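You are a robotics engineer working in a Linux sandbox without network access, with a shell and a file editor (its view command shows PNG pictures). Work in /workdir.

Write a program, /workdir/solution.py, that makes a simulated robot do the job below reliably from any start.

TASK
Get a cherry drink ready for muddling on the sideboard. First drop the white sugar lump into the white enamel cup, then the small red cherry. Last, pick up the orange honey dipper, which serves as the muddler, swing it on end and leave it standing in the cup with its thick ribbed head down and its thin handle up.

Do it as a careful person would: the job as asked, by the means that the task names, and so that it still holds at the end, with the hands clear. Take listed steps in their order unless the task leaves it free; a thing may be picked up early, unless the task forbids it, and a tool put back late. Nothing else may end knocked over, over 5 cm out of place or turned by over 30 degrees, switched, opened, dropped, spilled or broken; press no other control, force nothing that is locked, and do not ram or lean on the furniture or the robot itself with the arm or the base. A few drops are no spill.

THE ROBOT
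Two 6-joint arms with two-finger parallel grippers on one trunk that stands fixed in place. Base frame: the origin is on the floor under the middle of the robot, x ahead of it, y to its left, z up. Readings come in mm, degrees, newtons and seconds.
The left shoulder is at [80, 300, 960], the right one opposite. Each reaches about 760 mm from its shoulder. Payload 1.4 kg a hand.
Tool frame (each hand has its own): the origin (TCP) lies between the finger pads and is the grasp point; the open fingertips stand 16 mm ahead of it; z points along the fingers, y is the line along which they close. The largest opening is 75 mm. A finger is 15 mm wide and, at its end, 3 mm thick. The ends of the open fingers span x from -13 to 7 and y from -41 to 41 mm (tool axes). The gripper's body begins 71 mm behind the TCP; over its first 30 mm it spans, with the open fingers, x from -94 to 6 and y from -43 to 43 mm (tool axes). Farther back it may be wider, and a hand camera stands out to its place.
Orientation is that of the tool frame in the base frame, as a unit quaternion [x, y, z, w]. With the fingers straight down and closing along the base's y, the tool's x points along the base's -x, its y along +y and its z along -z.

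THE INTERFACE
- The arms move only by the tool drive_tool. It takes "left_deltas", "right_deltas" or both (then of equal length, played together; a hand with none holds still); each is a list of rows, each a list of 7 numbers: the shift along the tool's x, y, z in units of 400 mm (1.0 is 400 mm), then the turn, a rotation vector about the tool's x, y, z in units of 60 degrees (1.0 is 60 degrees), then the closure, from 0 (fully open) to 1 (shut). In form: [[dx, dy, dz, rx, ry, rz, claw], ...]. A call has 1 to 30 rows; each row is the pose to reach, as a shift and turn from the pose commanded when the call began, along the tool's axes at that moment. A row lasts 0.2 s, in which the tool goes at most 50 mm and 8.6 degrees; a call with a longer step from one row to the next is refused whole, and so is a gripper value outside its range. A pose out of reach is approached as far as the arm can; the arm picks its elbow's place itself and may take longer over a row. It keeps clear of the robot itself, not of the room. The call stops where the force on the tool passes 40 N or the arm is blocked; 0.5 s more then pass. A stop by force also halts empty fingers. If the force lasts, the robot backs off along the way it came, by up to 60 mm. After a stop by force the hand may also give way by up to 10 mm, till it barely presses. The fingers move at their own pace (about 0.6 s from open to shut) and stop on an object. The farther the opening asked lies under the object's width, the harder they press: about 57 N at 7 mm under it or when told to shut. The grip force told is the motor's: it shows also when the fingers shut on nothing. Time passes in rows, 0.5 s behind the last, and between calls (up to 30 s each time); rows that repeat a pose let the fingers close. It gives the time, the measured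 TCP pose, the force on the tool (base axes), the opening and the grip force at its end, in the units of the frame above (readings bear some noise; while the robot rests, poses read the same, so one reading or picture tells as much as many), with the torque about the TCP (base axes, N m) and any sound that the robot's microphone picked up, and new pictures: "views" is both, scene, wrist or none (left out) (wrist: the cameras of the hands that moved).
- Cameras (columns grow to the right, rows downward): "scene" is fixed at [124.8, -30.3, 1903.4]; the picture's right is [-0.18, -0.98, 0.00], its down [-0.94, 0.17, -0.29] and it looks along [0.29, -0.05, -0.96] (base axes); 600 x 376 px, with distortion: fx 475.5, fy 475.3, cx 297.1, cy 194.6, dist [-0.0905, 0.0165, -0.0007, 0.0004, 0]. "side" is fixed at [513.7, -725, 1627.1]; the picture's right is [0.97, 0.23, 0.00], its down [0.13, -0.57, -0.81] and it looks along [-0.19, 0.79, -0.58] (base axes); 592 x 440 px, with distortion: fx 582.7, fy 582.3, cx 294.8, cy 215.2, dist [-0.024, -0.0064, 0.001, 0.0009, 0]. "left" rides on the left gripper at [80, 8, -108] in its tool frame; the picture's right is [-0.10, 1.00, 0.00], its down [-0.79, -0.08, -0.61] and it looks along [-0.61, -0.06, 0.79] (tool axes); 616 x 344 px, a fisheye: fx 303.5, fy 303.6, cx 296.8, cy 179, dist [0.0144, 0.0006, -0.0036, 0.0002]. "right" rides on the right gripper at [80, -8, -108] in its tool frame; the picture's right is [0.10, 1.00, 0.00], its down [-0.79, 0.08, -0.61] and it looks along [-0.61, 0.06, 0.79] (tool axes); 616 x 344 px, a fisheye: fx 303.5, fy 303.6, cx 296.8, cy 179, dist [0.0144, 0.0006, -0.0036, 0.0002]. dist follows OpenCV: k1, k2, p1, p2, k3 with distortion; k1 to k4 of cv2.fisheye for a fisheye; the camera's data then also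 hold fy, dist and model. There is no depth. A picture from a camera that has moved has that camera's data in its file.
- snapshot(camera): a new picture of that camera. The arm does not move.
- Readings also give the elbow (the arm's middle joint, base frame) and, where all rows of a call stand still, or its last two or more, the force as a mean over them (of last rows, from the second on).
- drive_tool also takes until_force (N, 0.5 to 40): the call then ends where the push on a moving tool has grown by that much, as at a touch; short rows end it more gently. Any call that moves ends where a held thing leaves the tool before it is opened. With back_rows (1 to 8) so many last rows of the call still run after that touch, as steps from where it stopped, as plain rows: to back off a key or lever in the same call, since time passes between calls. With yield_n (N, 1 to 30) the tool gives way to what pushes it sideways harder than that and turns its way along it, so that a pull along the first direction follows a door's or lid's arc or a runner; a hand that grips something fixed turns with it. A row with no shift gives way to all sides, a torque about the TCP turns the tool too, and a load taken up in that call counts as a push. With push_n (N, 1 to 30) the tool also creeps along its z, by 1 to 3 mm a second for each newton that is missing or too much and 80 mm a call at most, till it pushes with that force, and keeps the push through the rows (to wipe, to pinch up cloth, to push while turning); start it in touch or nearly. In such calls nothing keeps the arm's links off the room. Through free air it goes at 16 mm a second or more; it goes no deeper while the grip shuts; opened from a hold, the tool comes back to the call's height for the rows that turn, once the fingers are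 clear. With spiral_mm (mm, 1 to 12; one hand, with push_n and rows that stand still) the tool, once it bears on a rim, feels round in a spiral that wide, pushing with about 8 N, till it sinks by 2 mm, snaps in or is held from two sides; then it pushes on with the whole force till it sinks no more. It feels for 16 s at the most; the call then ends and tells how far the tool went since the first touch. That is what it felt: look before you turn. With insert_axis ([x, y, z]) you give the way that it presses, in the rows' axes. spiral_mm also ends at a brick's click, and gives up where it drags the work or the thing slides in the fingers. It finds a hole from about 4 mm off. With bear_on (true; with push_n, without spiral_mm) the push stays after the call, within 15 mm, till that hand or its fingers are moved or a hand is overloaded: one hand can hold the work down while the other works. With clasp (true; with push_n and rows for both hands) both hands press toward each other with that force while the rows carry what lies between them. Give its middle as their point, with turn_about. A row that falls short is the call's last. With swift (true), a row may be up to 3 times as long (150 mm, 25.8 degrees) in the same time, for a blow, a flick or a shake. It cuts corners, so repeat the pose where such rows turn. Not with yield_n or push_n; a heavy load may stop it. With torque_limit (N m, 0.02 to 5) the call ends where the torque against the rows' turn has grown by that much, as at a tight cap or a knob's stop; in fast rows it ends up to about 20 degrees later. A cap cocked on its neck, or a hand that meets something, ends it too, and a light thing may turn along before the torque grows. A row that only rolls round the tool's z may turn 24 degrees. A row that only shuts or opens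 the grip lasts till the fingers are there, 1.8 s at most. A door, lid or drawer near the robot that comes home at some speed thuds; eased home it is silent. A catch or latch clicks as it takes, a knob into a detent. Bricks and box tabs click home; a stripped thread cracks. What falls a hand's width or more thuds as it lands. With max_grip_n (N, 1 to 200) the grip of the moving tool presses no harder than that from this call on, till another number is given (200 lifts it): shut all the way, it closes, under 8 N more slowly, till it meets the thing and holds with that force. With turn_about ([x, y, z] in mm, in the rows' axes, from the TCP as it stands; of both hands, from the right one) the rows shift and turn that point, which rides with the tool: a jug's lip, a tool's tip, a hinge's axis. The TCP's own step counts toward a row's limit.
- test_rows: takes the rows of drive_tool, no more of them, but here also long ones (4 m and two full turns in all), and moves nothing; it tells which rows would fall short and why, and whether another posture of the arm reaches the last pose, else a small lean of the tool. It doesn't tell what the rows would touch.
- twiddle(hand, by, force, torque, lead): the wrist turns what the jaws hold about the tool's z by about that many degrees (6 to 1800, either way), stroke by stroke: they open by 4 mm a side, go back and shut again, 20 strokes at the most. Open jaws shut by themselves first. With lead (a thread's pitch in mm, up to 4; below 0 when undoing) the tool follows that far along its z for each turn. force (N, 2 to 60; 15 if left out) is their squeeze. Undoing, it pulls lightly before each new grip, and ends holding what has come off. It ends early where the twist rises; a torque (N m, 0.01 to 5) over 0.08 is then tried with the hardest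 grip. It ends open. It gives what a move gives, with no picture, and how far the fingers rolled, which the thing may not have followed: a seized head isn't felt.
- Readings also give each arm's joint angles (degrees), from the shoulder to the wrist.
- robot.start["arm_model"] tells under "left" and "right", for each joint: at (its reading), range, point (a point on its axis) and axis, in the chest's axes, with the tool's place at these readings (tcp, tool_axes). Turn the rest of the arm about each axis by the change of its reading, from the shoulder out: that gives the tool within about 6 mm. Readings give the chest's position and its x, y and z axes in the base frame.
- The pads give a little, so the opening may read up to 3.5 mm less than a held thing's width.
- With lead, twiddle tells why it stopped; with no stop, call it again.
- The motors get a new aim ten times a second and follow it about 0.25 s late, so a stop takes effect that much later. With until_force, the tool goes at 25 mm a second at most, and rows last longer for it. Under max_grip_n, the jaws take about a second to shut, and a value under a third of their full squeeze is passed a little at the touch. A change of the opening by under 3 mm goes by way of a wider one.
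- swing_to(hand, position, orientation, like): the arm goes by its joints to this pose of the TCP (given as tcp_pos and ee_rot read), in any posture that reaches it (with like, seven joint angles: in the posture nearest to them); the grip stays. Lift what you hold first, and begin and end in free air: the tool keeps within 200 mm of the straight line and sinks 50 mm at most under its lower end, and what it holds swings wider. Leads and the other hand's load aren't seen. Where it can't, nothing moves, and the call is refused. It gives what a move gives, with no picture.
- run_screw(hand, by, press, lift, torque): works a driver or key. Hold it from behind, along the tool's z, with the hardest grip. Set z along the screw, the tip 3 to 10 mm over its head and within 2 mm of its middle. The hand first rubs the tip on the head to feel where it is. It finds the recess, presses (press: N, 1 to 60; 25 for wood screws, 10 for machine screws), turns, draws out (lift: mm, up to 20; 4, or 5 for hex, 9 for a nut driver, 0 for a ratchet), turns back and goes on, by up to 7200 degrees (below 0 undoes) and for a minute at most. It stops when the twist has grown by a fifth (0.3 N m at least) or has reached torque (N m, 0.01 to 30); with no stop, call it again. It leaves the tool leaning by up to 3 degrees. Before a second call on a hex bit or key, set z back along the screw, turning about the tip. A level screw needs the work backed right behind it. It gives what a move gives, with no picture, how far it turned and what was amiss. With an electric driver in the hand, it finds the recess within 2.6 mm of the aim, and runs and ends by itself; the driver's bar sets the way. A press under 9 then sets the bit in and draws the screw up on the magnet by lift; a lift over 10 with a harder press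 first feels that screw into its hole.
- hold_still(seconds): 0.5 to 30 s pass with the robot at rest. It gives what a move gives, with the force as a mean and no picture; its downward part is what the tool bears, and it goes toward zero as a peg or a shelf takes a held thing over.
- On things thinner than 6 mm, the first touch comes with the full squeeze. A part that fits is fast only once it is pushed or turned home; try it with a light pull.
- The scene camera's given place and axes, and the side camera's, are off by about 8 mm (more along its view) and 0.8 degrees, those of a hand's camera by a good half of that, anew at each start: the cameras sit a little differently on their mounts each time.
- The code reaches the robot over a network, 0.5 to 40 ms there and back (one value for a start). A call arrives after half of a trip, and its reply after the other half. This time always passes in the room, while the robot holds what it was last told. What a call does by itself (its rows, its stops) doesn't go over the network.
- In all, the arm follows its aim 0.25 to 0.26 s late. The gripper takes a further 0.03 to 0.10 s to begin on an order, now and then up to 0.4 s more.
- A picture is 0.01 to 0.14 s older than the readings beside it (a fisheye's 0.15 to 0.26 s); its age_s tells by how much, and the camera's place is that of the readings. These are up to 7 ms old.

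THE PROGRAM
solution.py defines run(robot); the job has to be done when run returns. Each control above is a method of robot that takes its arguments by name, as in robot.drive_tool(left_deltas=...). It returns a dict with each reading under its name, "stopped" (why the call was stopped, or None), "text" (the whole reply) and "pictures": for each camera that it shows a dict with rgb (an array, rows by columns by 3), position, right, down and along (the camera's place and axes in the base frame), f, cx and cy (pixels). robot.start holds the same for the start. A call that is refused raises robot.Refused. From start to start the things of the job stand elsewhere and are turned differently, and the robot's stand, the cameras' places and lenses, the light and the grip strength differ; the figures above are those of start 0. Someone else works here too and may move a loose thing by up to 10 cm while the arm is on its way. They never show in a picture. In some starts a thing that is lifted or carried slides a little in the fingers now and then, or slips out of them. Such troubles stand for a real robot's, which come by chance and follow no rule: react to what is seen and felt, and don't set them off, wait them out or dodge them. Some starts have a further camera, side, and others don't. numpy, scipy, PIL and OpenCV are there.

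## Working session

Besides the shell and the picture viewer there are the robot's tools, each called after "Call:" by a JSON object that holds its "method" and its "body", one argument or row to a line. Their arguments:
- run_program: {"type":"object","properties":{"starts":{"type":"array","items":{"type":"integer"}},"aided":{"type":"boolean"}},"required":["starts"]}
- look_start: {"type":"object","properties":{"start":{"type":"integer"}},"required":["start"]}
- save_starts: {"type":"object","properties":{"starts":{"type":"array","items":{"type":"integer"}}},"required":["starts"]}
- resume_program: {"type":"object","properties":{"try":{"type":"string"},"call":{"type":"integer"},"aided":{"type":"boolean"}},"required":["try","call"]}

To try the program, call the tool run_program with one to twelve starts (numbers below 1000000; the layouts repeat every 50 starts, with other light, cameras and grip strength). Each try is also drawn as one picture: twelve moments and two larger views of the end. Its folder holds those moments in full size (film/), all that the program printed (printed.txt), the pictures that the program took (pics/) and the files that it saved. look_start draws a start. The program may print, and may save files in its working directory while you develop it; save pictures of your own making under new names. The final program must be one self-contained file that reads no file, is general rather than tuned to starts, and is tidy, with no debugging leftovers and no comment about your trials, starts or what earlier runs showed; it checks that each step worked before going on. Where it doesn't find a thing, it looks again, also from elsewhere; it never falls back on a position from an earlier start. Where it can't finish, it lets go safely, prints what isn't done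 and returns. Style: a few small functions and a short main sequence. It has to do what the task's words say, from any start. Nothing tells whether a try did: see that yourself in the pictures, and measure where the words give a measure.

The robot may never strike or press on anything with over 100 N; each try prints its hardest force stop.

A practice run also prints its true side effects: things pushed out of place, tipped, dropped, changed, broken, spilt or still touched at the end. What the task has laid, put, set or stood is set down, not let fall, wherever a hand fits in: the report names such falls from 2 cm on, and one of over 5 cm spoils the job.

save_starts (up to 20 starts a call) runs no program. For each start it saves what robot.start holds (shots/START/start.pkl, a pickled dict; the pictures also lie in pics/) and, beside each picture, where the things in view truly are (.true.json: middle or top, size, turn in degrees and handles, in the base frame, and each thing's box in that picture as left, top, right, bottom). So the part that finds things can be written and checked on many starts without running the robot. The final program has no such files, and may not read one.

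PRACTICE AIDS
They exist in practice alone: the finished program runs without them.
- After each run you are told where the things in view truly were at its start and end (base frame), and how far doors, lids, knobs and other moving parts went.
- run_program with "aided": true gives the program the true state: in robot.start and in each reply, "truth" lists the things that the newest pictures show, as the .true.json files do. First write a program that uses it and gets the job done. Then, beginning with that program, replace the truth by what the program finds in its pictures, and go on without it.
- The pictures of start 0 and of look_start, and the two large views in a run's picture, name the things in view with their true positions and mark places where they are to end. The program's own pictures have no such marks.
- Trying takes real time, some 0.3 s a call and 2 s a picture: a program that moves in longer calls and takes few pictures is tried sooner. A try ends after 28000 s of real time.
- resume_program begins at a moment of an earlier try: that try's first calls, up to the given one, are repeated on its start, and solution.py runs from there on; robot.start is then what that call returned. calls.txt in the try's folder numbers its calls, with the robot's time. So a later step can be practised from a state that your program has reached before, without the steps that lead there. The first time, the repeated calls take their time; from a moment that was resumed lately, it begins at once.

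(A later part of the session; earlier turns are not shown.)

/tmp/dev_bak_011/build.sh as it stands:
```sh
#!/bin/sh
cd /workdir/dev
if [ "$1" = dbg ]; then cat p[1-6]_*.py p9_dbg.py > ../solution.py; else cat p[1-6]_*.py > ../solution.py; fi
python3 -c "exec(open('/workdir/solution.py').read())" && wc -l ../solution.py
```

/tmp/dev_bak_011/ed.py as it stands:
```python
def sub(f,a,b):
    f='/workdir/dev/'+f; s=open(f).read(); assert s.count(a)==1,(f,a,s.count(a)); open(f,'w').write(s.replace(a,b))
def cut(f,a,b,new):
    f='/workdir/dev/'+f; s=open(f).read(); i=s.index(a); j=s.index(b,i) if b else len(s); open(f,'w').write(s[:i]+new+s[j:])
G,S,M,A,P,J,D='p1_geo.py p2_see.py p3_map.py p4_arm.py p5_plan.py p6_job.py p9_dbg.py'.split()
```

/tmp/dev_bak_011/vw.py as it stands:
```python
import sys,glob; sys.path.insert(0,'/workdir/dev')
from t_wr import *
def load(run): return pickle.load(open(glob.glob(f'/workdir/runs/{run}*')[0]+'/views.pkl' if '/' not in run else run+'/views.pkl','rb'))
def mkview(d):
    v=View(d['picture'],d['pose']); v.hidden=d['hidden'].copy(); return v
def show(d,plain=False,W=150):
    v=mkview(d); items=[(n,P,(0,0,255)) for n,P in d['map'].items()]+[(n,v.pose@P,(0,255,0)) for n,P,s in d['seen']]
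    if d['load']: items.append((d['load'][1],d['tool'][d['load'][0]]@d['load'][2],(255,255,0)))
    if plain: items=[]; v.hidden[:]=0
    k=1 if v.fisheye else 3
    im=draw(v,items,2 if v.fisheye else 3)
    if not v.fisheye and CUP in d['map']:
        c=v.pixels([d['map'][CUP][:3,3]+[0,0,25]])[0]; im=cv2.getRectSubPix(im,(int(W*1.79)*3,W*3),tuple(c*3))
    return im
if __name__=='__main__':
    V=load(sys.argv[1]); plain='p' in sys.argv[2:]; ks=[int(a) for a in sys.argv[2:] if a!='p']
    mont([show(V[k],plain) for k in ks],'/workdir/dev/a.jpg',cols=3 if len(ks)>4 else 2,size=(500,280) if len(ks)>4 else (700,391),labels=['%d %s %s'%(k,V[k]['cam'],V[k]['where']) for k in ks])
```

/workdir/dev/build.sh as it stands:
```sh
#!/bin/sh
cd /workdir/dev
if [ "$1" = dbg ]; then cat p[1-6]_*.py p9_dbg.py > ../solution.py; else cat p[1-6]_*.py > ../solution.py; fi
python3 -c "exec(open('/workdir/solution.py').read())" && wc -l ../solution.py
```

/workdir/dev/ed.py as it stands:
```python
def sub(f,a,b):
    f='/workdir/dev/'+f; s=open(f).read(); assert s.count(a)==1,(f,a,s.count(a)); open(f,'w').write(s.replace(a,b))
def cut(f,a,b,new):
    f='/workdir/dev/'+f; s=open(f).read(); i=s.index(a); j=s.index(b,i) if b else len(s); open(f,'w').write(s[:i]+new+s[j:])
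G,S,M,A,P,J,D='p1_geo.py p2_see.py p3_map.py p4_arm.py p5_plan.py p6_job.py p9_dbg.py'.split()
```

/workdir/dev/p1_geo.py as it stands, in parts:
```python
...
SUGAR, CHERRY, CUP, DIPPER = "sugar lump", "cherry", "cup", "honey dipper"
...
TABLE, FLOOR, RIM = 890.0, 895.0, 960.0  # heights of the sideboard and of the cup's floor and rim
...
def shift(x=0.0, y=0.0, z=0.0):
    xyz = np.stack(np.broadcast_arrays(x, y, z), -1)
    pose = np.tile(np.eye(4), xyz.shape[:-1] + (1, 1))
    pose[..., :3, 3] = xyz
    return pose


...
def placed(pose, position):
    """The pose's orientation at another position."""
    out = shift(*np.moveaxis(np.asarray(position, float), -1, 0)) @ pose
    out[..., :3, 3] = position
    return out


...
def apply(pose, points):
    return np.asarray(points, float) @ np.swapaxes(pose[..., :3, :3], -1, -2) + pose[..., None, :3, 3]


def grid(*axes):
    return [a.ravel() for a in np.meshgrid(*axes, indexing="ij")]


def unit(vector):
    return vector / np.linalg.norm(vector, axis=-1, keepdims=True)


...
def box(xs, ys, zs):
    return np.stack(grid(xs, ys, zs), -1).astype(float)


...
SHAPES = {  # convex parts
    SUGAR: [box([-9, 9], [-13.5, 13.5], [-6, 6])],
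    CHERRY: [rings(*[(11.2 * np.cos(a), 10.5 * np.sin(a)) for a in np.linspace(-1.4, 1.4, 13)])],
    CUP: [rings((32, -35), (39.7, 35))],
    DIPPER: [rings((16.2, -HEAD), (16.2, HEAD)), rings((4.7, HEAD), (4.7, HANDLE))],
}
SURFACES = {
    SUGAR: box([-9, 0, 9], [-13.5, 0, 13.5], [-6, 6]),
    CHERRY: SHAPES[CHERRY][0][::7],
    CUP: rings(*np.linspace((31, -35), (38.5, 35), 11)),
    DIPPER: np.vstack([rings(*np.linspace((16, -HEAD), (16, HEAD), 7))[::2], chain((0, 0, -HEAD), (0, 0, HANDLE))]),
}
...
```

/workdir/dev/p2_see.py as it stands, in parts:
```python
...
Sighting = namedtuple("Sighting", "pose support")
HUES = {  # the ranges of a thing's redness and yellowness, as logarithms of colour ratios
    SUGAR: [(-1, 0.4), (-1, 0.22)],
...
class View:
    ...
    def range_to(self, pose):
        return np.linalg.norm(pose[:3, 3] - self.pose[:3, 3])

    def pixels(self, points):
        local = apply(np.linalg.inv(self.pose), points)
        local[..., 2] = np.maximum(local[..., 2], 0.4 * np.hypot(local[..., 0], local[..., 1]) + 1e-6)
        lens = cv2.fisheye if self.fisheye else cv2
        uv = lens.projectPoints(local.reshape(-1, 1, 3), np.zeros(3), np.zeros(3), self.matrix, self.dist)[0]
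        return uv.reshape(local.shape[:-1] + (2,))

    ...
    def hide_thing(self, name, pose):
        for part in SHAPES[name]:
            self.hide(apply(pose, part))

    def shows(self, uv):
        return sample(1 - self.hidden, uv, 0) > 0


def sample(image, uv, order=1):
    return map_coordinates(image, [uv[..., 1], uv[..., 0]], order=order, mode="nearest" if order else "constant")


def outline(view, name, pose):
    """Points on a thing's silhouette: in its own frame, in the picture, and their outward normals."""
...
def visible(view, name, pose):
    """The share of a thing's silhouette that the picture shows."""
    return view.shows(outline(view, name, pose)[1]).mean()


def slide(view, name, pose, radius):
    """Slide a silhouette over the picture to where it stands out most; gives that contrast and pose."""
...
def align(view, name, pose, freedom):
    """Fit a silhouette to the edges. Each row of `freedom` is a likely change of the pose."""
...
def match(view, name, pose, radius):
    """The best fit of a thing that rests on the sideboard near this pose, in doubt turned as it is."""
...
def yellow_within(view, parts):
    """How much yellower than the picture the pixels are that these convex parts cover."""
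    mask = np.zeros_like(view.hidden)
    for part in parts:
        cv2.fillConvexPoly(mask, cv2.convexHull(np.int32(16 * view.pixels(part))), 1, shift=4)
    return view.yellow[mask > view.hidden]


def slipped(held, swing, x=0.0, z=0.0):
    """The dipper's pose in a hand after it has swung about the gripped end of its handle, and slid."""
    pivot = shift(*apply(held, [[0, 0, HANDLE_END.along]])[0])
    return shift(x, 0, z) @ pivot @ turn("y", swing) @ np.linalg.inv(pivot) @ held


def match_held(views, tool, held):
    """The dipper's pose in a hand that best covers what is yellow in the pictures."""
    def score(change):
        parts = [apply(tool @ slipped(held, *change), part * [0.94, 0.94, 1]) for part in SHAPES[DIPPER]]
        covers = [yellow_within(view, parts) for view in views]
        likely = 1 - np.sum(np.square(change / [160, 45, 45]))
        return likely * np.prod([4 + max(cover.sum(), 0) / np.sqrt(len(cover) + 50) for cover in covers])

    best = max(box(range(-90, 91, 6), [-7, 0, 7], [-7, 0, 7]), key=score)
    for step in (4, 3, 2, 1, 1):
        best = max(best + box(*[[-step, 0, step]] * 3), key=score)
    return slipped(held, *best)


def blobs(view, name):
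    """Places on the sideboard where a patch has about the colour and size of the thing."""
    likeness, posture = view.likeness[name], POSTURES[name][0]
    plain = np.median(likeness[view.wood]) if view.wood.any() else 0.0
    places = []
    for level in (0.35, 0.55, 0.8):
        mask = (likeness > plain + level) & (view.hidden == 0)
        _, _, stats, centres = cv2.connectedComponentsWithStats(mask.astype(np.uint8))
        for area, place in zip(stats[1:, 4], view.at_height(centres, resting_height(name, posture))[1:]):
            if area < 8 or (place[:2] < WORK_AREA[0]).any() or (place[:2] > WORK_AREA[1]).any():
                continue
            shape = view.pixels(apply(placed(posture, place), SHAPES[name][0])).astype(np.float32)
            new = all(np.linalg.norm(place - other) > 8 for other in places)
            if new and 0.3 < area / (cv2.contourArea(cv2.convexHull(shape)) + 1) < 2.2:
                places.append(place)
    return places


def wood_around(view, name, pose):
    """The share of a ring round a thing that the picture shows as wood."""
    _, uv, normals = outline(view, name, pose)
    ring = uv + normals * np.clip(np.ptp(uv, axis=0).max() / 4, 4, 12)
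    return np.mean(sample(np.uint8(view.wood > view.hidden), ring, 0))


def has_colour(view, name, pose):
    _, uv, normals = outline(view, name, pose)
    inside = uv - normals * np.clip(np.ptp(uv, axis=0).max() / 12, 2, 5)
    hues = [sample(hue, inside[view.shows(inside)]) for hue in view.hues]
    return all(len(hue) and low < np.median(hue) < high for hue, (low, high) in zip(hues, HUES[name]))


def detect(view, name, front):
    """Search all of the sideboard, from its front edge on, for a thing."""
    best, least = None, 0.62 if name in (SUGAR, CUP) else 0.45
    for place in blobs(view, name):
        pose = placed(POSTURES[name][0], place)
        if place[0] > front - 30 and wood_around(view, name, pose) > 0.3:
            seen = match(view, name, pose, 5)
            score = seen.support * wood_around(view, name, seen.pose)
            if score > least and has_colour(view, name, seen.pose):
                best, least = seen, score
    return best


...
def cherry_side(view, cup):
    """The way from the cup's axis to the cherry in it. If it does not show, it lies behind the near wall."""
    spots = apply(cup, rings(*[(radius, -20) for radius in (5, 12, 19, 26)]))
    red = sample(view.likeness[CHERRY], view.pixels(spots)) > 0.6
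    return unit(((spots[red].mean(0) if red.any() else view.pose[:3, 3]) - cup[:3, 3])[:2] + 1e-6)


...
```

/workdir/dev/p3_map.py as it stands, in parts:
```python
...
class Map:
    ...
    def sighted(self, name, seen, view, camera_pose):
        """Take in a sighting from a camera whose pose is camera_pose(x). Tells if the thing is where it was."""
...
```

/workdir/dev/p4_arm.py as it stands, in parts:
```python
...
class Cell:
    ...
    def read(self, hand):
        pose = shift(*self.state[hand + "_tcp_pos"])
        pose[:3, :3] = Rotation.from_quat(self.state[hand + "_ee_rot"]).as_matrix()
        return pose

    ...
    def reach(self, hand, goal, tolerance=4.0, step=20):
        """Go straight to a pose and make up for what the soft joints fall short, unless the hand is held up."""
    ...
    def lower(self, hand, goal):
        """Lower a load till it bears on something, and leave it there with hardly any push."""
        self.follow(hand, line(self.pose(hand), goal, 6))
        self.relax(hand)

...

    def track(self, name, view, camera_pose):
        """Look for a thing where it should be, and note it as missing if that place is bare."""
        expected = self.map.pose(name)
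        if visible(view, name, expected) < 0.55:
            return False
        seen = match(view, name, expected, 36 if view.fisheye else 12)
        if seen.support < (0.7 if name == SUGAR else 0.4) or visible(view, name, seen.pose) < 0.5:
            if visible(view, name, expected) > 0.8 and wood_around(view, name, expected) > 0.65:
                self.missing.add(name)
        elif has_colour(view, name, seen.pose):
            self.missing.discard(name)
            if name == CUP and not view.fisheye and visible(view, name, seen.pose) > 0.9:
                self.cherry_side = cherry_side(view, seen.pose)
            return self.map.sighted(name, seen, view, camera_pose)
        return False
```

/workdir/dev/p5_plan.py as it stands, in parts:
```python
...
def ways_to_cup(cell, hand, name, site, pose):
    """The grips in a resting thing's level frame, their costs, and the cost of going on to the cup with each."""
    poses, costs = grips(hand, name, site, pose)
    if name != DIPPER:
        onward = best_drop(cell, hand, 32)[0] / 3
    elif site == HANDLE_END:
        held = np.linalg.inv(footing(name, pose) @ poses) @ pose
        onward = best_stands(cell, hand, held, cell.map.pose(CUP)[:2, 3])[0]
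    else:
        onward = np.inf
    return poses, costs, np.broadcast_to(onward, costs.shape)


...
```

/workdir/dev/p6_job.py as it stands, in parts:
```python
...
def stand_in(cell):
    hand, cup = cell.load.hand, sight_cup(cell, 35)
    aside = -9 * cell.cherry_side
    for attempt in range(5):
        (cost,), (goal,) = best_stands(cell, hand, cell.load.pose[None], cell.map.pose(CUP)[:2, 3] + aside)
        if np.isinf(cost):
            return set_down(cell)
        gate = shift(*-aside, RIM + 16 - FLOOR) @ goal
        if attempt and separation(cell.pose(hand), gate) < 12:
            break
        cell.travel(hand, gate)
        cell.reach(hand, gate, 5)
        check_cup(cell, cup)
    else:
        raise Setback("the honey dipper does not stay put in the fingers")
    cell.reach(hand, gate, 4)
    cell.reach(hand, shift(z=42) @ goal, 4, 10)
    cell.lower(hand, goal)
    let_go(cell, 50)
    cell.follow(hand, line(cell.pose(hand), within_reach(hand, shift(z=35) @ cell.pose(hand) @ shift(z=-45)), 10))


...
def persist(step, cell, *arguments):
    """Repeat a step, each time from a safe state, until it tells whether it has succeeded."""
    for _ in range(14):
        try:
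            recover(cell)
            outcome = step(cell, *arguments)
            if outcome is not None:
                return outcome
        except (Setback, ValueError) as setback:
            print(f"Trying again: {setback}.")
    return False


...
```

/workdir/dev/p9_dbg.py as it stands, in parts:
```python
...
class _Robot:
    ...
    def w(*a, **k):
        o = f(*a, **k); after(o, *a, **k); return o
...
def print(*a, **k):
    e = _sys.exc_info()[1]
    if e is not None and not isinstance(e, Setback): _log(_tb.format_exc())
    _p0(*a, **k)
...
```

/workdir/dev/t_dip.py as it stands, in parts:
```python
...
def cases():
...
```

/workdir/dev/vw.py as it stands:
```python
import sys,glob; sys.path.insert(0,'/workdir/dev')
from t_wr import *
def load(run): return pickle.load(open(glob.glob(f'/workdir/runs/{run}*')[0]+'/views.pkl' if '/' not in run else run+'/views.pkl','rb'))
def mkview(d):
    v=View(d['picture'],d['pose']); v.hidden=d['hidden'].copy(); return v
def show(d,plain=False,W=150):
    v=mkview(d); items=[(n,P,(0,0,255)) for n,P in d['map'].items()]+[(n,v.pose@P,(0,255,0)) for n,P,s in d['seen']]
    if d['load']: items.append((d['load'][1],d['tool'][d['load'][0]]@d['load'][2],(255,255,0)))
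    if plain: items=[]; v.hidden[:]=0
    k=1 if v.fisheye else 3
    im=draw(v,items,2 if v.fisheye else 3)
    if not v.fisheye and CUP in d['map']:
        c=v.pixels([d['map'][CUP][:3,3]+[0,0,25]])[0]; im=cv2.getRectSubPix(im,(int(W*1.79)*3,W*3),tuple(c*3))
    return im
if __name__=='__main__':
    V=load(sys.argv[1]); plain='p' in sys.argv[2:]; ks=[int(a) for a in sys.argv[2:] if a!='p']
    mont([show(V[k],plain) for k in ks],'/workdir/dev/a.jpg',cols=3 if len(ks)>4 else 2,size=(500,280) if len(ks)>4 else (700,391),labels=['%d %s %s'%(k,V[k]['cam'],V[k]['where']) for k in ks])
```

View /workdir/dev/a.jpg

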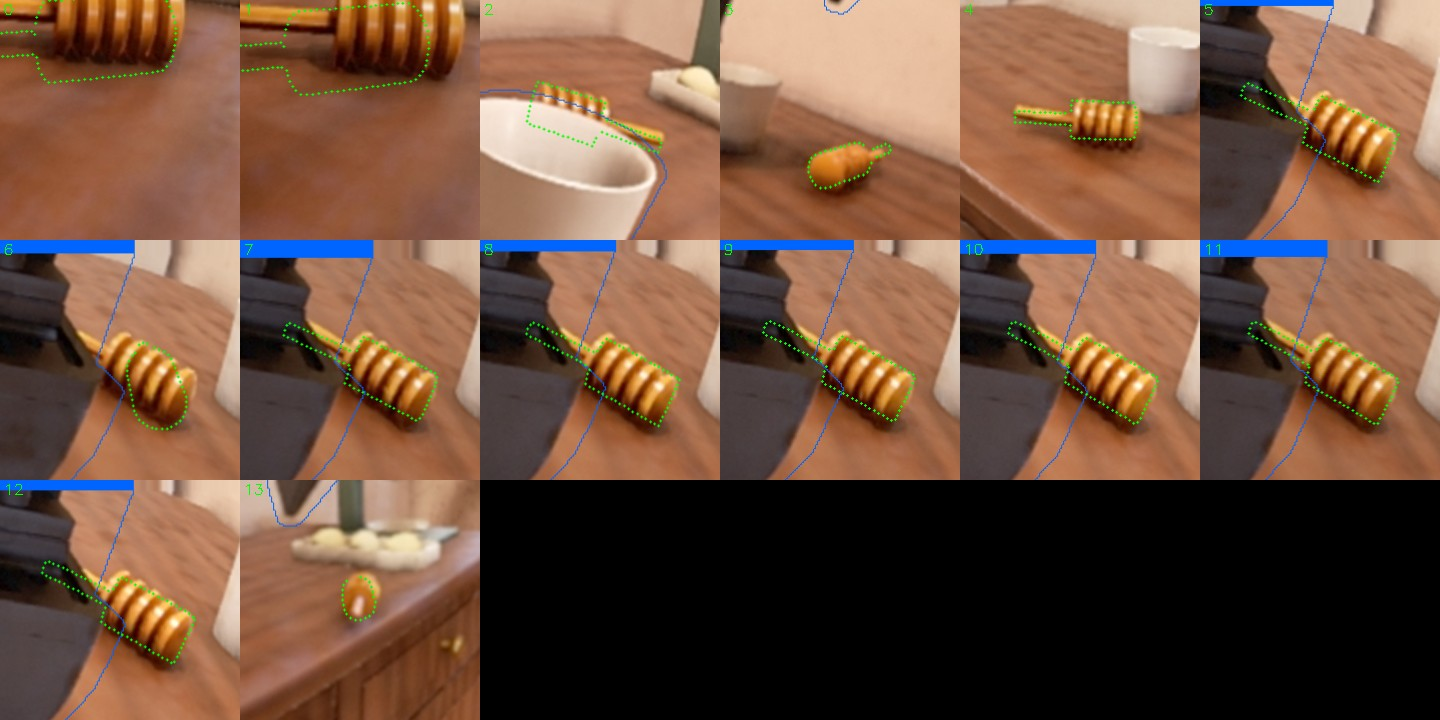

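```bash
cd /workdir && python3 - <<'E'
import sys; sys.path.insert(0,'/workdir/dev')
from ed import *
cut(S,"def match_held","def blobs",'''def match_held(views, tool, held):
    """The dipper's pose in a hand that best covers what is yellow in that hand's picture and in the other's.

    Also gives the pose that the other camera sees it at, since neither arm is quite where it is believed to be.
    """
    def poses(change):
        pose = tool @ slipped(held, *change[:3])
        return pose, shift(*views[1].pose[:3, :2] @ change[3:]) @ pose

    def score(change):
        covers = [yellow_within(view, [apply(pose, part * [0.94, 0.94, 1]) for part in SHAPES[DIPPER]])
                  for view, pose in zip(views, poses(change))]
        likely = 1 - np.sum(np.square(change / [160, 45, 45, 60, 60]))
        return likely * np.prod([4 + max(cover.sum(), 0) / np.sqrt(len(cover) + 50) for cover in covers])

    best = max(np.transpose(grid(range(-90, 91, 6), [-7, 0, 7], [-7, 0, 7], [0], [0])), key=score)
    for step in (4, 3, 2, 1, 1):
        best = max(best + np.transpose(grid(*[[-step, 0, step]] * 5)), key=score)
    return slipped(held, *best[:3]), poses(best)[1]


''')
E
cat > dev/t_held.py <<'E'
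import sys,glob; sys.path.insert(0,'/workdir/dev')
from vw import *
exec(open('/workdir/dev/p5_plan.py').read())
np.set_printoptions(precision=0,suppress=True)
for r in sorted(glob.glob('/workdir/runs/013_start*')):
    V=load(r)
    for k,d in enumerate(V):
        if d['where'].endswith('check_cup<stand_in') and d['cam']==d['load'][0]:
            t=d['truth']; T=d['tool'][d['cam']]; w=V[k+1]; v=[mkview(d),mkview(w)]
            cups=[v[1].pose@P for n,P,s in w['seen'] if n==CUP]
            if not cups: continue
            cupw=d['map'][CUP][:3,3]; ray=unit(cups[0][:3,3]-v[1].pose[:3,3]); dc=cups[0][:3,3]-cupw; dc-=ray*(dc@ray)
            t0=time.time(); H,Q=match_held(v,T,d['load'][2]); true=np.array(t[DIPPER]['centre'])-t[CUP]['centre']
            ang=lambda H:np.degrees(np.arctan2(-H[2,2],-H[0,2]))
            print(r[-6:],k,'old rel',apply(T@d['load'][2],[[0,0,24]])[0]-cupw-true,'new rel',apply(Q,[[0,0,24]])[0]-cupw-dc-true,'ray',(ray*10),'ang %.0f -> %.0f'%(ang(d['load'][2]),ang(H)),'lean %.0f'%np.degrees(np.arccos(Q[2,2])),'true',t[DIPPER]['tilt'],np.diff(t[DIPPER]['foot_top_z']),'%.1fs'%(time.time()-t0))
E
python3 dev/t_held.py
```

```text
Traceback (most recent call last):
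  File "/workdir/dev/t_held.py", line 13, in <module>
    t0=time.time(); H,Q=match_held(v,T,d['load'][2]); true=np.array(t[DIPPER]['centre'])-t[CUP]['centre']
                        ~~~~~~~~~~^^^^^^^^^^^^^^^^^^
  File "<string>", line 378, in match_held
  File "<string>", line 374, in score
  File "<string>", line 369, in poses
  File "<string>", line 359, in slipped
NameError: name 'HANDLE_END' is not defined
```

```bash
cd /workdir && sed -i "s#^exec(open('/workdir/dev/p5_plan.py').read())#import t_det; exec(open('/workdir/dev/p5_plan.py').read(),t_det.__dict__)#" dev/t_held.py && python3 dev/t_held.py
```

```text
start0 64 old rel [ 7. -6. -8.] new rel [ 6. -3. -5.] ray [ 7. -6. -3.] ang 20 -> 14 lean 1 true 92 [103.] 1.1s
start0 66 old rel [10. -8. -9.] new rel [ 8. -4. -5.] ray [ 7. -6. -3.] ang 19 -> 11 lean 10 true 89 [101.] 1.0s
start1 93 old rel [ 5.  0. -6.] new rel [ 3.  2. -4.] ray [ 5.  8. -2.] ang 12 -> 13 lean 3 true 89 [102.] 1.3s
start2 61 old rel [2. 1. 2.] new rel [1. 2. 1.] ray [ 6. -7. -3.] ang 13 -> 14 lean 3 true 95 [103.] 1.3s
start5 72 old rel [-4.  7. -2.] new rel [-5.  4. -3.] ray [ 8. -5. -3.] ang 9 -> 13 lean 6 true 99 [104.] 1.3s
start5 77 old rel [-2.  4. -2.] new rel [-3.  3. -4.] ray [ 8. -5. -3.] ang 9 -> 13 lean 4 true 97 [104.] 1.3s
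start6 89 old rel [3. 2. 3.] new rel [ 5. -2. -1.] ray [ 8.  5. -3.] ang 6 -> 2 lean 6 true 90 [101.] 1.3s
start6 105 old rel [ 1. -1.  2.] new rel [ 3. -4.  0.] ray [ 8.  5. -3.] ang 11 -> 6 lean 4 true 91 [102.] 1.3s
start7 56 old rel [10.  6.  0.] new rel [ 8.  6. -3.] ray [ 7.  7. -3.] ang 26 -> 24 lean 1 true 90 [101.] 1.1s
start7 61 old rel [ 7.  5. -0.] new rel [ 3.  3. -2.] ray [ 7.  7. -3.] ang 25 -> 18 lean 6 true 89 [102.] 1.1s
start8 58 old rel [ 5.  1. -9.] new rel [ 3.  1. -5.] ray [ 8.  6. -3.] ang 14 -> 12 lean 1 true 93 [103.] 0.9s
start9 88 old rel [ 2. -2.  3.] new rel [ 1. -2.  3.] ray [ 6. -7. -3.] ang 26 -> 24 lean 2 true 91 [102.] 1.2s
```

```bash
cd /workdir && python3 - <<'E'
import sys,glob; sys.path.insert(0,'/workdir/dev')
from vw import *
R=[]
for r in sorted(glob.glob('/workdir/runs/01[013]_start*')):
    for d in load(r):
        if d['cam']=='scene' or CUP not in d['map'] or CUP not in d['truth']: continue
        for n,P,s in d['seen']:
            if n==CUP and np.linalg.norm(d['map'][CUP][:3,3]-d['truth'][CUP]['centre'])<30:
                c=d['pose'][:3,3]
                R.append((np.linalg.norm(P[:3,3]),np.linalg.norm(P[:3,3])-np.linalg.norm(d['map'][CUP][:3,3]-c),np.linalg.norm(P[:3,3])-np.linalg.norm(d['truth'][CUP]['centre']-c),s))
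R=np.array(R)
for a,b in ((0,200),(200,280),(280,360),(360,450),(450,700)):
    m=(R[:,0]>a)&(R[:,0]<=b)
    print(a,b,m.sum(),'vs map %.1f sd %.1f'%(R[m,1].mean(),R[m,1].std()),'vs truth %.1f sd %.1f'%(R[m,2].mean(),R[m,2].std()), 'hi support: %.1f'%R[m&(R[:,3]>.9),1].mean())
E
```

```text
0 200 49 vs map -0.9 sd 2.1 vs truth 0.0 sd 6.6 hi support: -1.1
200 280 159 vs map -1.3 sd 3.6 vs truth 1.6 sd 7.1 hi support: -1.6
280 360 111 vs map -1.4 sd 4.6 vs truth 1.6 sd 5.9 hi support: -1.6
360 450 56 vs map 0.0 sd 4.3 vs truth 6.1 sd 7.2 hi support: -0.1
450 700 308 vs map 2.0 sd 9.9 vs truth 8.2 sd 13.8 hi support: 0.2
```

```bash
cd /workdir && python3 - <<'E'
import sys; sys.path.insert(0,'/workdir/dev')
from ed import *
cut(S,"def match_held","def blobs",'''def match_held(views, tool, held):
    """The dipper's pose in a hand that best covers what is yellow in the pictures."""
    def score(change):
        parts = [apply(tool @ slipped(held, *change), part * [0.94, 0.94, 1]) for part in SHAPES[DIPPER]]
        covers = [yellow_within(view, parts) for view in views]
        likely = 1 - np.sum(np.square(change / [160, 45, 45]))
        return likely * np.prod([4 + max(cover.sum(), 0) / np.sqrt(len(cover) + 50) for cover in covers])

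    best = max(box(range(-90, 91, 6), [-7, 0, 7], [-7, 0, 7]), key=score)
    for step in (4, 3, 2, 1, 1):
        best = max(best + box(*[[-step, 0, step]] * 3), key=score)
    return slipped(held, *best)


''')
sub(S,'''def detect(view''','''def is_bare(view, name, pose):
    """Whether the picture shows only wood where a thing should be."""
    uv = view.pixels(apply(pose, SURFACES[name] * [0.5, 0.5, 0.9]))
    uv = uv[view.shows(uv)]
    wood = len(uv) > 0.4 * len(SURFACES[name]) and sample(np.uint8(view.wood), uv, 0).mean() > 0.8
    return wood and not has_colour(view, name, pose)


def detect(view''')
cut(A,"    def track(",None,'''    def track(self, name, view, camera_pose):
        """Look for a thing where it should be, and note it as missing if that place is bare."""
        expected = self.map.pose(name)
        if visible(view, name, expected) > 0.55:
            seen = match(view, name, expected, 36 if view.fisheye else 12)
            shown = visible(view, name, seen.pose)
            if seen.support > LEAST_SUPPORT[name] and shown > 0.5 and has_colour(view, name, seen.pose):
                if view.fisheye and view.range_to(expected) > 270:  # too flat a view to tell how it is turned
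                    seen = seen._replace(pose=placed(expected, seen.pose[:3, 3]))
                if name == CUP and not view.fisheye and shown > 0.9:
                    self.cherry_side = cherry_side(view, seen.pose)
                self.missing.discard(name)
                return self.map.sighted(name, seen, view, camera_pose)
        if is_bare(view, name, expected):
            self.missing.add(name)
        return False

''')
sub(S,'''HUES = {''','''LEAST_SUPPORT = {SUGAR: 0.7, CUP: 0.4, CHERRY: 0.4, DIPPER: 0.5}  # the share of a silhouette that must lie on edges
HUES = {''')
sub(J,'''    aside = -9 * cell.cherry_side
''','')
sub(J,"cell.map.pose(CUP)[:2, 3] + aside)","cell.map.pose(CUP)[:2, 3])")
sub(J,"gate = shift(*-aside, RIM + 16 - FLOOR) @ goal","gate = shift(z=RIM + 16 - FLOOR) @ goal")
sub(J,'''    cell.reach(hand, shift(z=42) @ goal, 4, 10)
    cell.lower(hand, goal)
''','''    cell.reach(hand, shift(z=36) @ goal, 5, 10)
    cell.lower(hand, shift(*-9 * cell.cherry_side) @ goal)
''')
sub(J,"for _ in range(14):","for _ in range(20):")
E
cat > dev/t_bare.py <<'E'
import sys,glob; sys.path.insert(0,'/workdir/dev')
from vw import *
from collections import Counter
C=Counter()
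for r in sorted(glob.glob('/workdir/runs/'+sys.argv[1]+'_start*')):
    for k,d in enumerate(load(r)):
        if CUP not in d['map']: continue
        v=mkview(d)
        if d['load']: v.hide_thing(d['load'][1],d['tool'][d['load'][0]]@d['load'][2])
        for n in sorted(d['map'],key=lambda n:v.range_to(d['map'][n])):
            P=d['map'][n]; seen=[v.pose@Q for a,Q,s in d['seen'] if a==n]
            if not seen and n in d['truth']:
                there=np.linalg.norm(apply(P,[[0,0,24*(n==DIPPER)]])[0]-d['truth'][n]['centre'])<32
                b=is_bare(v,n,P); C[n[:3],bool(there),bool(b)]+=1
                if b and there or not there and not b and visible(v,n,P)>.3: print(r[-10:],k,d['cam'],d['where'],n,'there',there,'bare',b,'vis %.2f'%visible(v,n,P),'rng %.0f'%v.range_to(P))
            v.hide_thing(n,seen[0] if seen else P)
print(sorted(C.items()))
E
tail -5 dev/p4_arm.py; python3 dev/t_bare.py 013
```

```text
                return self.map.sighted(name, seen, view, camera_pose)
        if is_bare(view, name, expected):
            self.missing.add(name)
        return False

013_start1 8 left look<bring_in<pick_up cup there False bare False vis 1.00 rng 225
013_start1 53 right look<pick_up honey dipper there True bare True vis 1.00 rng 172
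013_start1 64 right look<pick_up honey dipper there True bare True vis 1.00 rng 164
013_start5 11 left look<pick_up cherry there True bare True vis 0.45 rng 284
013_start9 22 right look<search<is_in_cup cherry there True bare True vis 1.00 rng 603
013_start9 32 right look<check_cup<sight_cup honey dipper there False bare False vis 0.40 rng 349
[(('che', True, False), 57), (('che', True, True), 2), (('cup', False, False), 1), (('cup', False, True), 1), (('cup', True, False), 167), (('hon', False, False), 4), (('hon', False, True), 7), (('hon', True, False), 108), (('hon', True, True), 2), (('sug', True, False), 23)]
```

```bash
cd /workdir && cat > dev/t_col.py <<'E'
import sys; sys.path.insert(0,'/workdir/dev')
from t_dip import *
R=[]
for r,k,v,P,E,up in cases():
    if v.range_to(P)>230: continue
    c,p=slide(v,DIPPER,E,36); l=0.02*v.range_to(p); s=align(v,DIPPER,p,np.diag([l,l,l,0,0,10.])[[0,1,2,5]])
    _, uv, normals = outline(v, DIPPER, s.pose)
    inside = uv - normals * np.clip(np.ptp(uv, axis=0).max() / 12, 2, 5); out=uv+8*normals
    core=v.pixels(apply(s.pose,SURFACES[DIPPER]*[.5,.5,.9])); 
    h=[np.median(sample(x,q[v.shows(q)])) for q in (inside,core,out) for x in v.hues]
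    R.append(h+[s.support])
    if not has_colour(v,DIPPER,s.pose) or s.support<.5: print(r,k,np.round(R[-1],2))
print(np.percentile(R,[0,3,50,97,100],0).round(2))
E
python3 dev/t_col.py
```

```text
010_start11 43 [1.11 0.74 0.98 0.8  0.42 0.05 0.39]
011_start2 37 [0.94 0.92 0.97 0.77 0.53 0.12 0.41]
011_start4 44 [0.99 0.21 0.91 0.69 0.7  0.06 0.63]
011_start4 45 [1.02 0.16 0.96 0.59 0.6  0.07 0.7 ]
013_start1 59 [0.94 0.18 0.84 1.01 0.56 0.03 0.71]
013_start1 62 [0.92 0.22 0.83 1.09 0.63 0.04 0.59]
013_start1 63 [0.95 0.13 0.86 1.08 0.55 0.03 0.67]
013_start1 64 [1.05 0.12 0.89 0.88 0.48 0.03 0.79]
013_start8 43 [0.8  0.2  0.73 0.94 0.74 0.07 0.54]
[[ 0.46  0.12  0.5   0.31  0.23 -0.24  0.39]
 [ 0.52  0.2   0.54  0.61  0.26 -0.08  0.59]
 [ 0.73  1.    0.7   1.12  0.71  0.1   0.79]
 [ 1.04  1.21  0.99  1.36  0.92  0.2   0.91]
 [ 1.11  1.3   1.14  1.41  0.99  0.25  0.95]]
```

```bash
cd /workdir && python3 dev/t_fp.py 013_start1 013_start9 013_start5 013_start0 2>&1 | tail; python3 - <<'E'
import sys; sys.path.insert(0,'/workdir/dev')
from ed import *
cut(S,"def has_colour","def detect(",'''def core(view, name, pose):
    """Pixels well inside a thing's silhouette, as far as the picture shows them."""
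    uv = view.pixels(apply(pose, SURFACES[name] * (0.85 if name == CUP else 0.55)))
    return uv[view.shows(uv)]


def has_colour(view, name, pose):
    hues = [sample(hue, core(view, name, pose)) for hue in view.hues]
    return all(len(hue) and low < np.median(hue) < high for hue, (low, high) in zip(hues, HUES[name]))


def is_bare(view, name, pose):
    """Whether the picture shows wood where a thing should be."""
    wood = sample(np.uint8(view.wood), core(view, name, pose), 0)
    return len(wood) > 0.4 * len(SURFACES[name]) and wood.mean() > 0.8 and not has_colour(view, name, pose)


''')
sub(A,"if is_bare(view, name, expected):","if is_bare(view, name, expected) or name == CUP and wood_around(view, name, expected) > 0.65:")
E
python3 dev/t_fp.py 013_start1 013_start9 013_start5 013_start0 2>&1 | tail;  python3 dev/t_bare.py 013; python3 dev/t_det.py | grep -E 'MISSED|err'
```

```text
013_start1 66 left sugar lump [ 322. -174.  898.] 0.9 [554.0, 183.0, 900.0]
013_start1 69 left sugar lump [ 322. -174.  898.] 0.9 [554.0, 183.0, 900.0]
013_start1 83 left sugar lump [ 326. -180.  900.] 0.95 [554.0, 183.0, 900.0]
013_start9 17 right honey dipper [ 335. -100.  920.] 0.6 [719.0, -88.0, 906.0]
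013_start9 19 right honey dipper [ 338. -150.  917.] 0.65 [719.0, -88.0, 906.0]
013_start9 22 right honey dipper [ 339. -147.  916.] 0.62 [719.0, -88.0, 906.0]
013_start9 38 right honey dipper [ 343. -137.  911.] 0.68 [719.0, -88.0, 906.0]
013_start9 44 right honey dipper [336. -97. 918.] 0.56 [719.0, -88.0, 906.0]
013_start9 55 right honey dipper [ 348. -132.  908.] 0.71 [444.0, 34.0, 906.0]
013_start9 66 right honey dipper [ 343. -141.  910.] 0.72 [444.0, -40.0, 940.0]
013_start1 66 left sugar lump [ 322. -174.  898.] 0.9 [554.0, 183.0, 900.0]
013_start1 69 left sugar lump [ 322. -174.  898.] 0.9 [554.0, 183.0, 900.0]
013_start1 83 left sugar lump [ 326. -180.  900.] 0.95 [554.0, 183.0, 900.0]
013_start9 19 right honey dipper [ 338. -150.  917.] 0.65 [719.0, -88.0, 906.0]
013_start9 33 left honey dipper [ 303. -404.  910.] 0.55 [719.0, -88.0, 906.0]
013_start9 37 left honey dipper [594.   6. 919.] 0.59 [719.0, -88.0, 906.0]
013_start9 51 left honey dipper [ 303. -412.  908.] 0.71 [434.0, -16.0, 996.0]
013_start9 54 left honey dipper [357.  73. 907.] 0.74 [444.0, 34.0, 906.0]
013_start9 55 right honey dipper [ 348. -132.  908.] 0.71 [444.0, 34.0, 906.0]
013_start9 66 right honey dipper [ 343. -141.  910.] 0.72 [444.0, -40.0, 940.0]
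013_start1 8 left look<bring_in<pick_up cup there False bare False vis 1.00 rng 225
013_start6 53 scene look<pick_up honey dipper there False bare False vis 0.78 rng 1032
013_start9 17 right look<check_cup<sight_cup cherry there True bare True vis 1.00 rng 605
013_start9 22 right look<search<is_in_cup cherry there True bare True vis 1.00 rng 603
013_start9 32 right look<check_cup<sight_cup honey dipper there False bare False vis 0.40 rng 349
[(('che', True, False), 57), (('che', True, True), 2), (('cup', False, False), 1), (('cup', False, True), 1), (('cup', True, False), 167), (('hon', False, False), 5), (('hon', False, True), 6), (('hon', True, False), 110), (('sug', True, False), 23)]
cherryscene 40 
```

```bash
cd /workdir && python3 dev/t_fp.py 013_start2 013_start9 013_start6 013_start7 2>&1 | cut -c1-600 | head -14; python3 dev/vw.py 013_start9 37 54 p
```

```text
[('che false', 20), ('che n', 598), ('che true', 69), ('che true badcol', 1), ('cup false', 38), ('cup false col', 38), ('cup n', 611), ('cup true', 231), ('hon false', 27), ('hon false col', 5), ('hon n', 574), ('hon true', 174), ('hon true badcol', 3), ('sug false', 116), ('sug false col', 62), ('sug n', 572), ('sug true', 25)]
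013_start9 19 right honey dipper [ 338. -150.  917.] 0.65 [719.0, -88.0, 906.0]
013_start9 33 left honey dipper [ 303. -404.  910.] 0.55 [719.0, -88.0, 906.0]
013_start9 37 left honey dipper [594.   6. 919.] 0.59 [719.0, -88.0, 906.0]
013_start9 51 left honey dipper [ 303. -412.  908.] 0.71 [434.0, -16.0, 996.0]
013_start9 54 left honey dipper [357.  73. 907.] 0.74 [444.0, 34.0, 906.0]
013_start9 55 right honey dipper [ 348. -132.  908.] 0.71 [444.0, 34.0, 906.0]
013_start9 66 right honey dipper [ 343. -141.  910.] 0.72 [444.0, -40.0, 940.0]
013_start9 92 right honey dipper [ 348. -133.  906.] 0.71 [585.0, -121.0, 956.0]
013_start9 94 right honey dipper [ 345. -134.  910.] 0.71 [585.0, -121.0, 956.0]
013_start6 17 left sugar lump [ 339. -212.  888.] 0.85 [577.0, -29.0, 982.0]
013_start6 17 left honey dipper [ 388. -274.  914.] 0.67 [476.0, -205.0, 906.0]
013_start6 19 left sugar lump [ 337. -203.  892.] 0.9 [681.0, -55.0, 979.0]
```

View /workdir/dev/a.jpg

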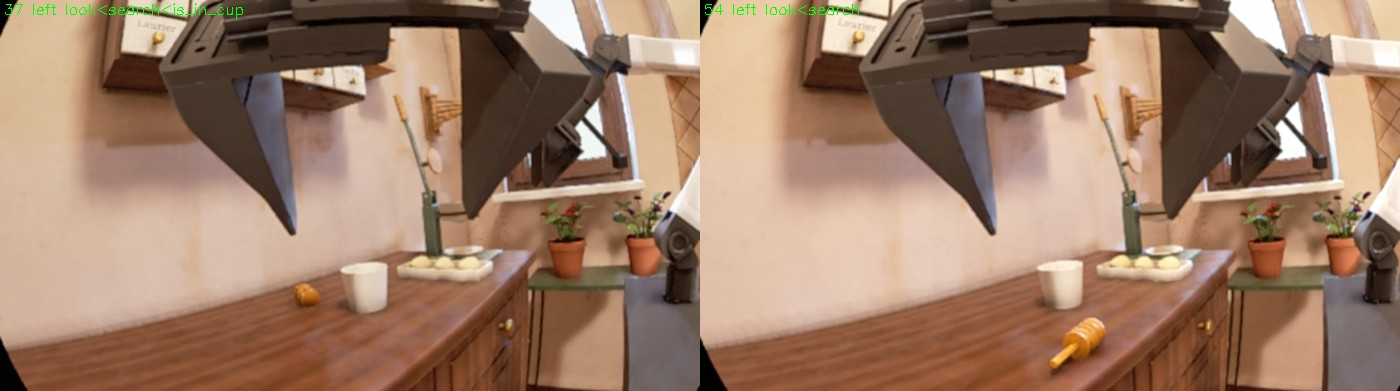

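```bash
cd /workdir && sed -i 's/LEAST_SUPPORT = {SUGAR: 0.7, CUP: 0.4,/LEAST_SUPPORT = {SUGAR: 0.7, CUP: 0.5,/' dev/p2_see.py && sh dev/build.sh dbg && python3 dev/mock.py 3 movehon,swing 2>&1 | tail -3
```

```text
1337 ../solution.py
3 OK  24s sug in r12 z945; che in r13 z948; moved hon; swing-32; hon in r9 z894 t0 | Trying again: the honey dipper is not where it was. / 
```

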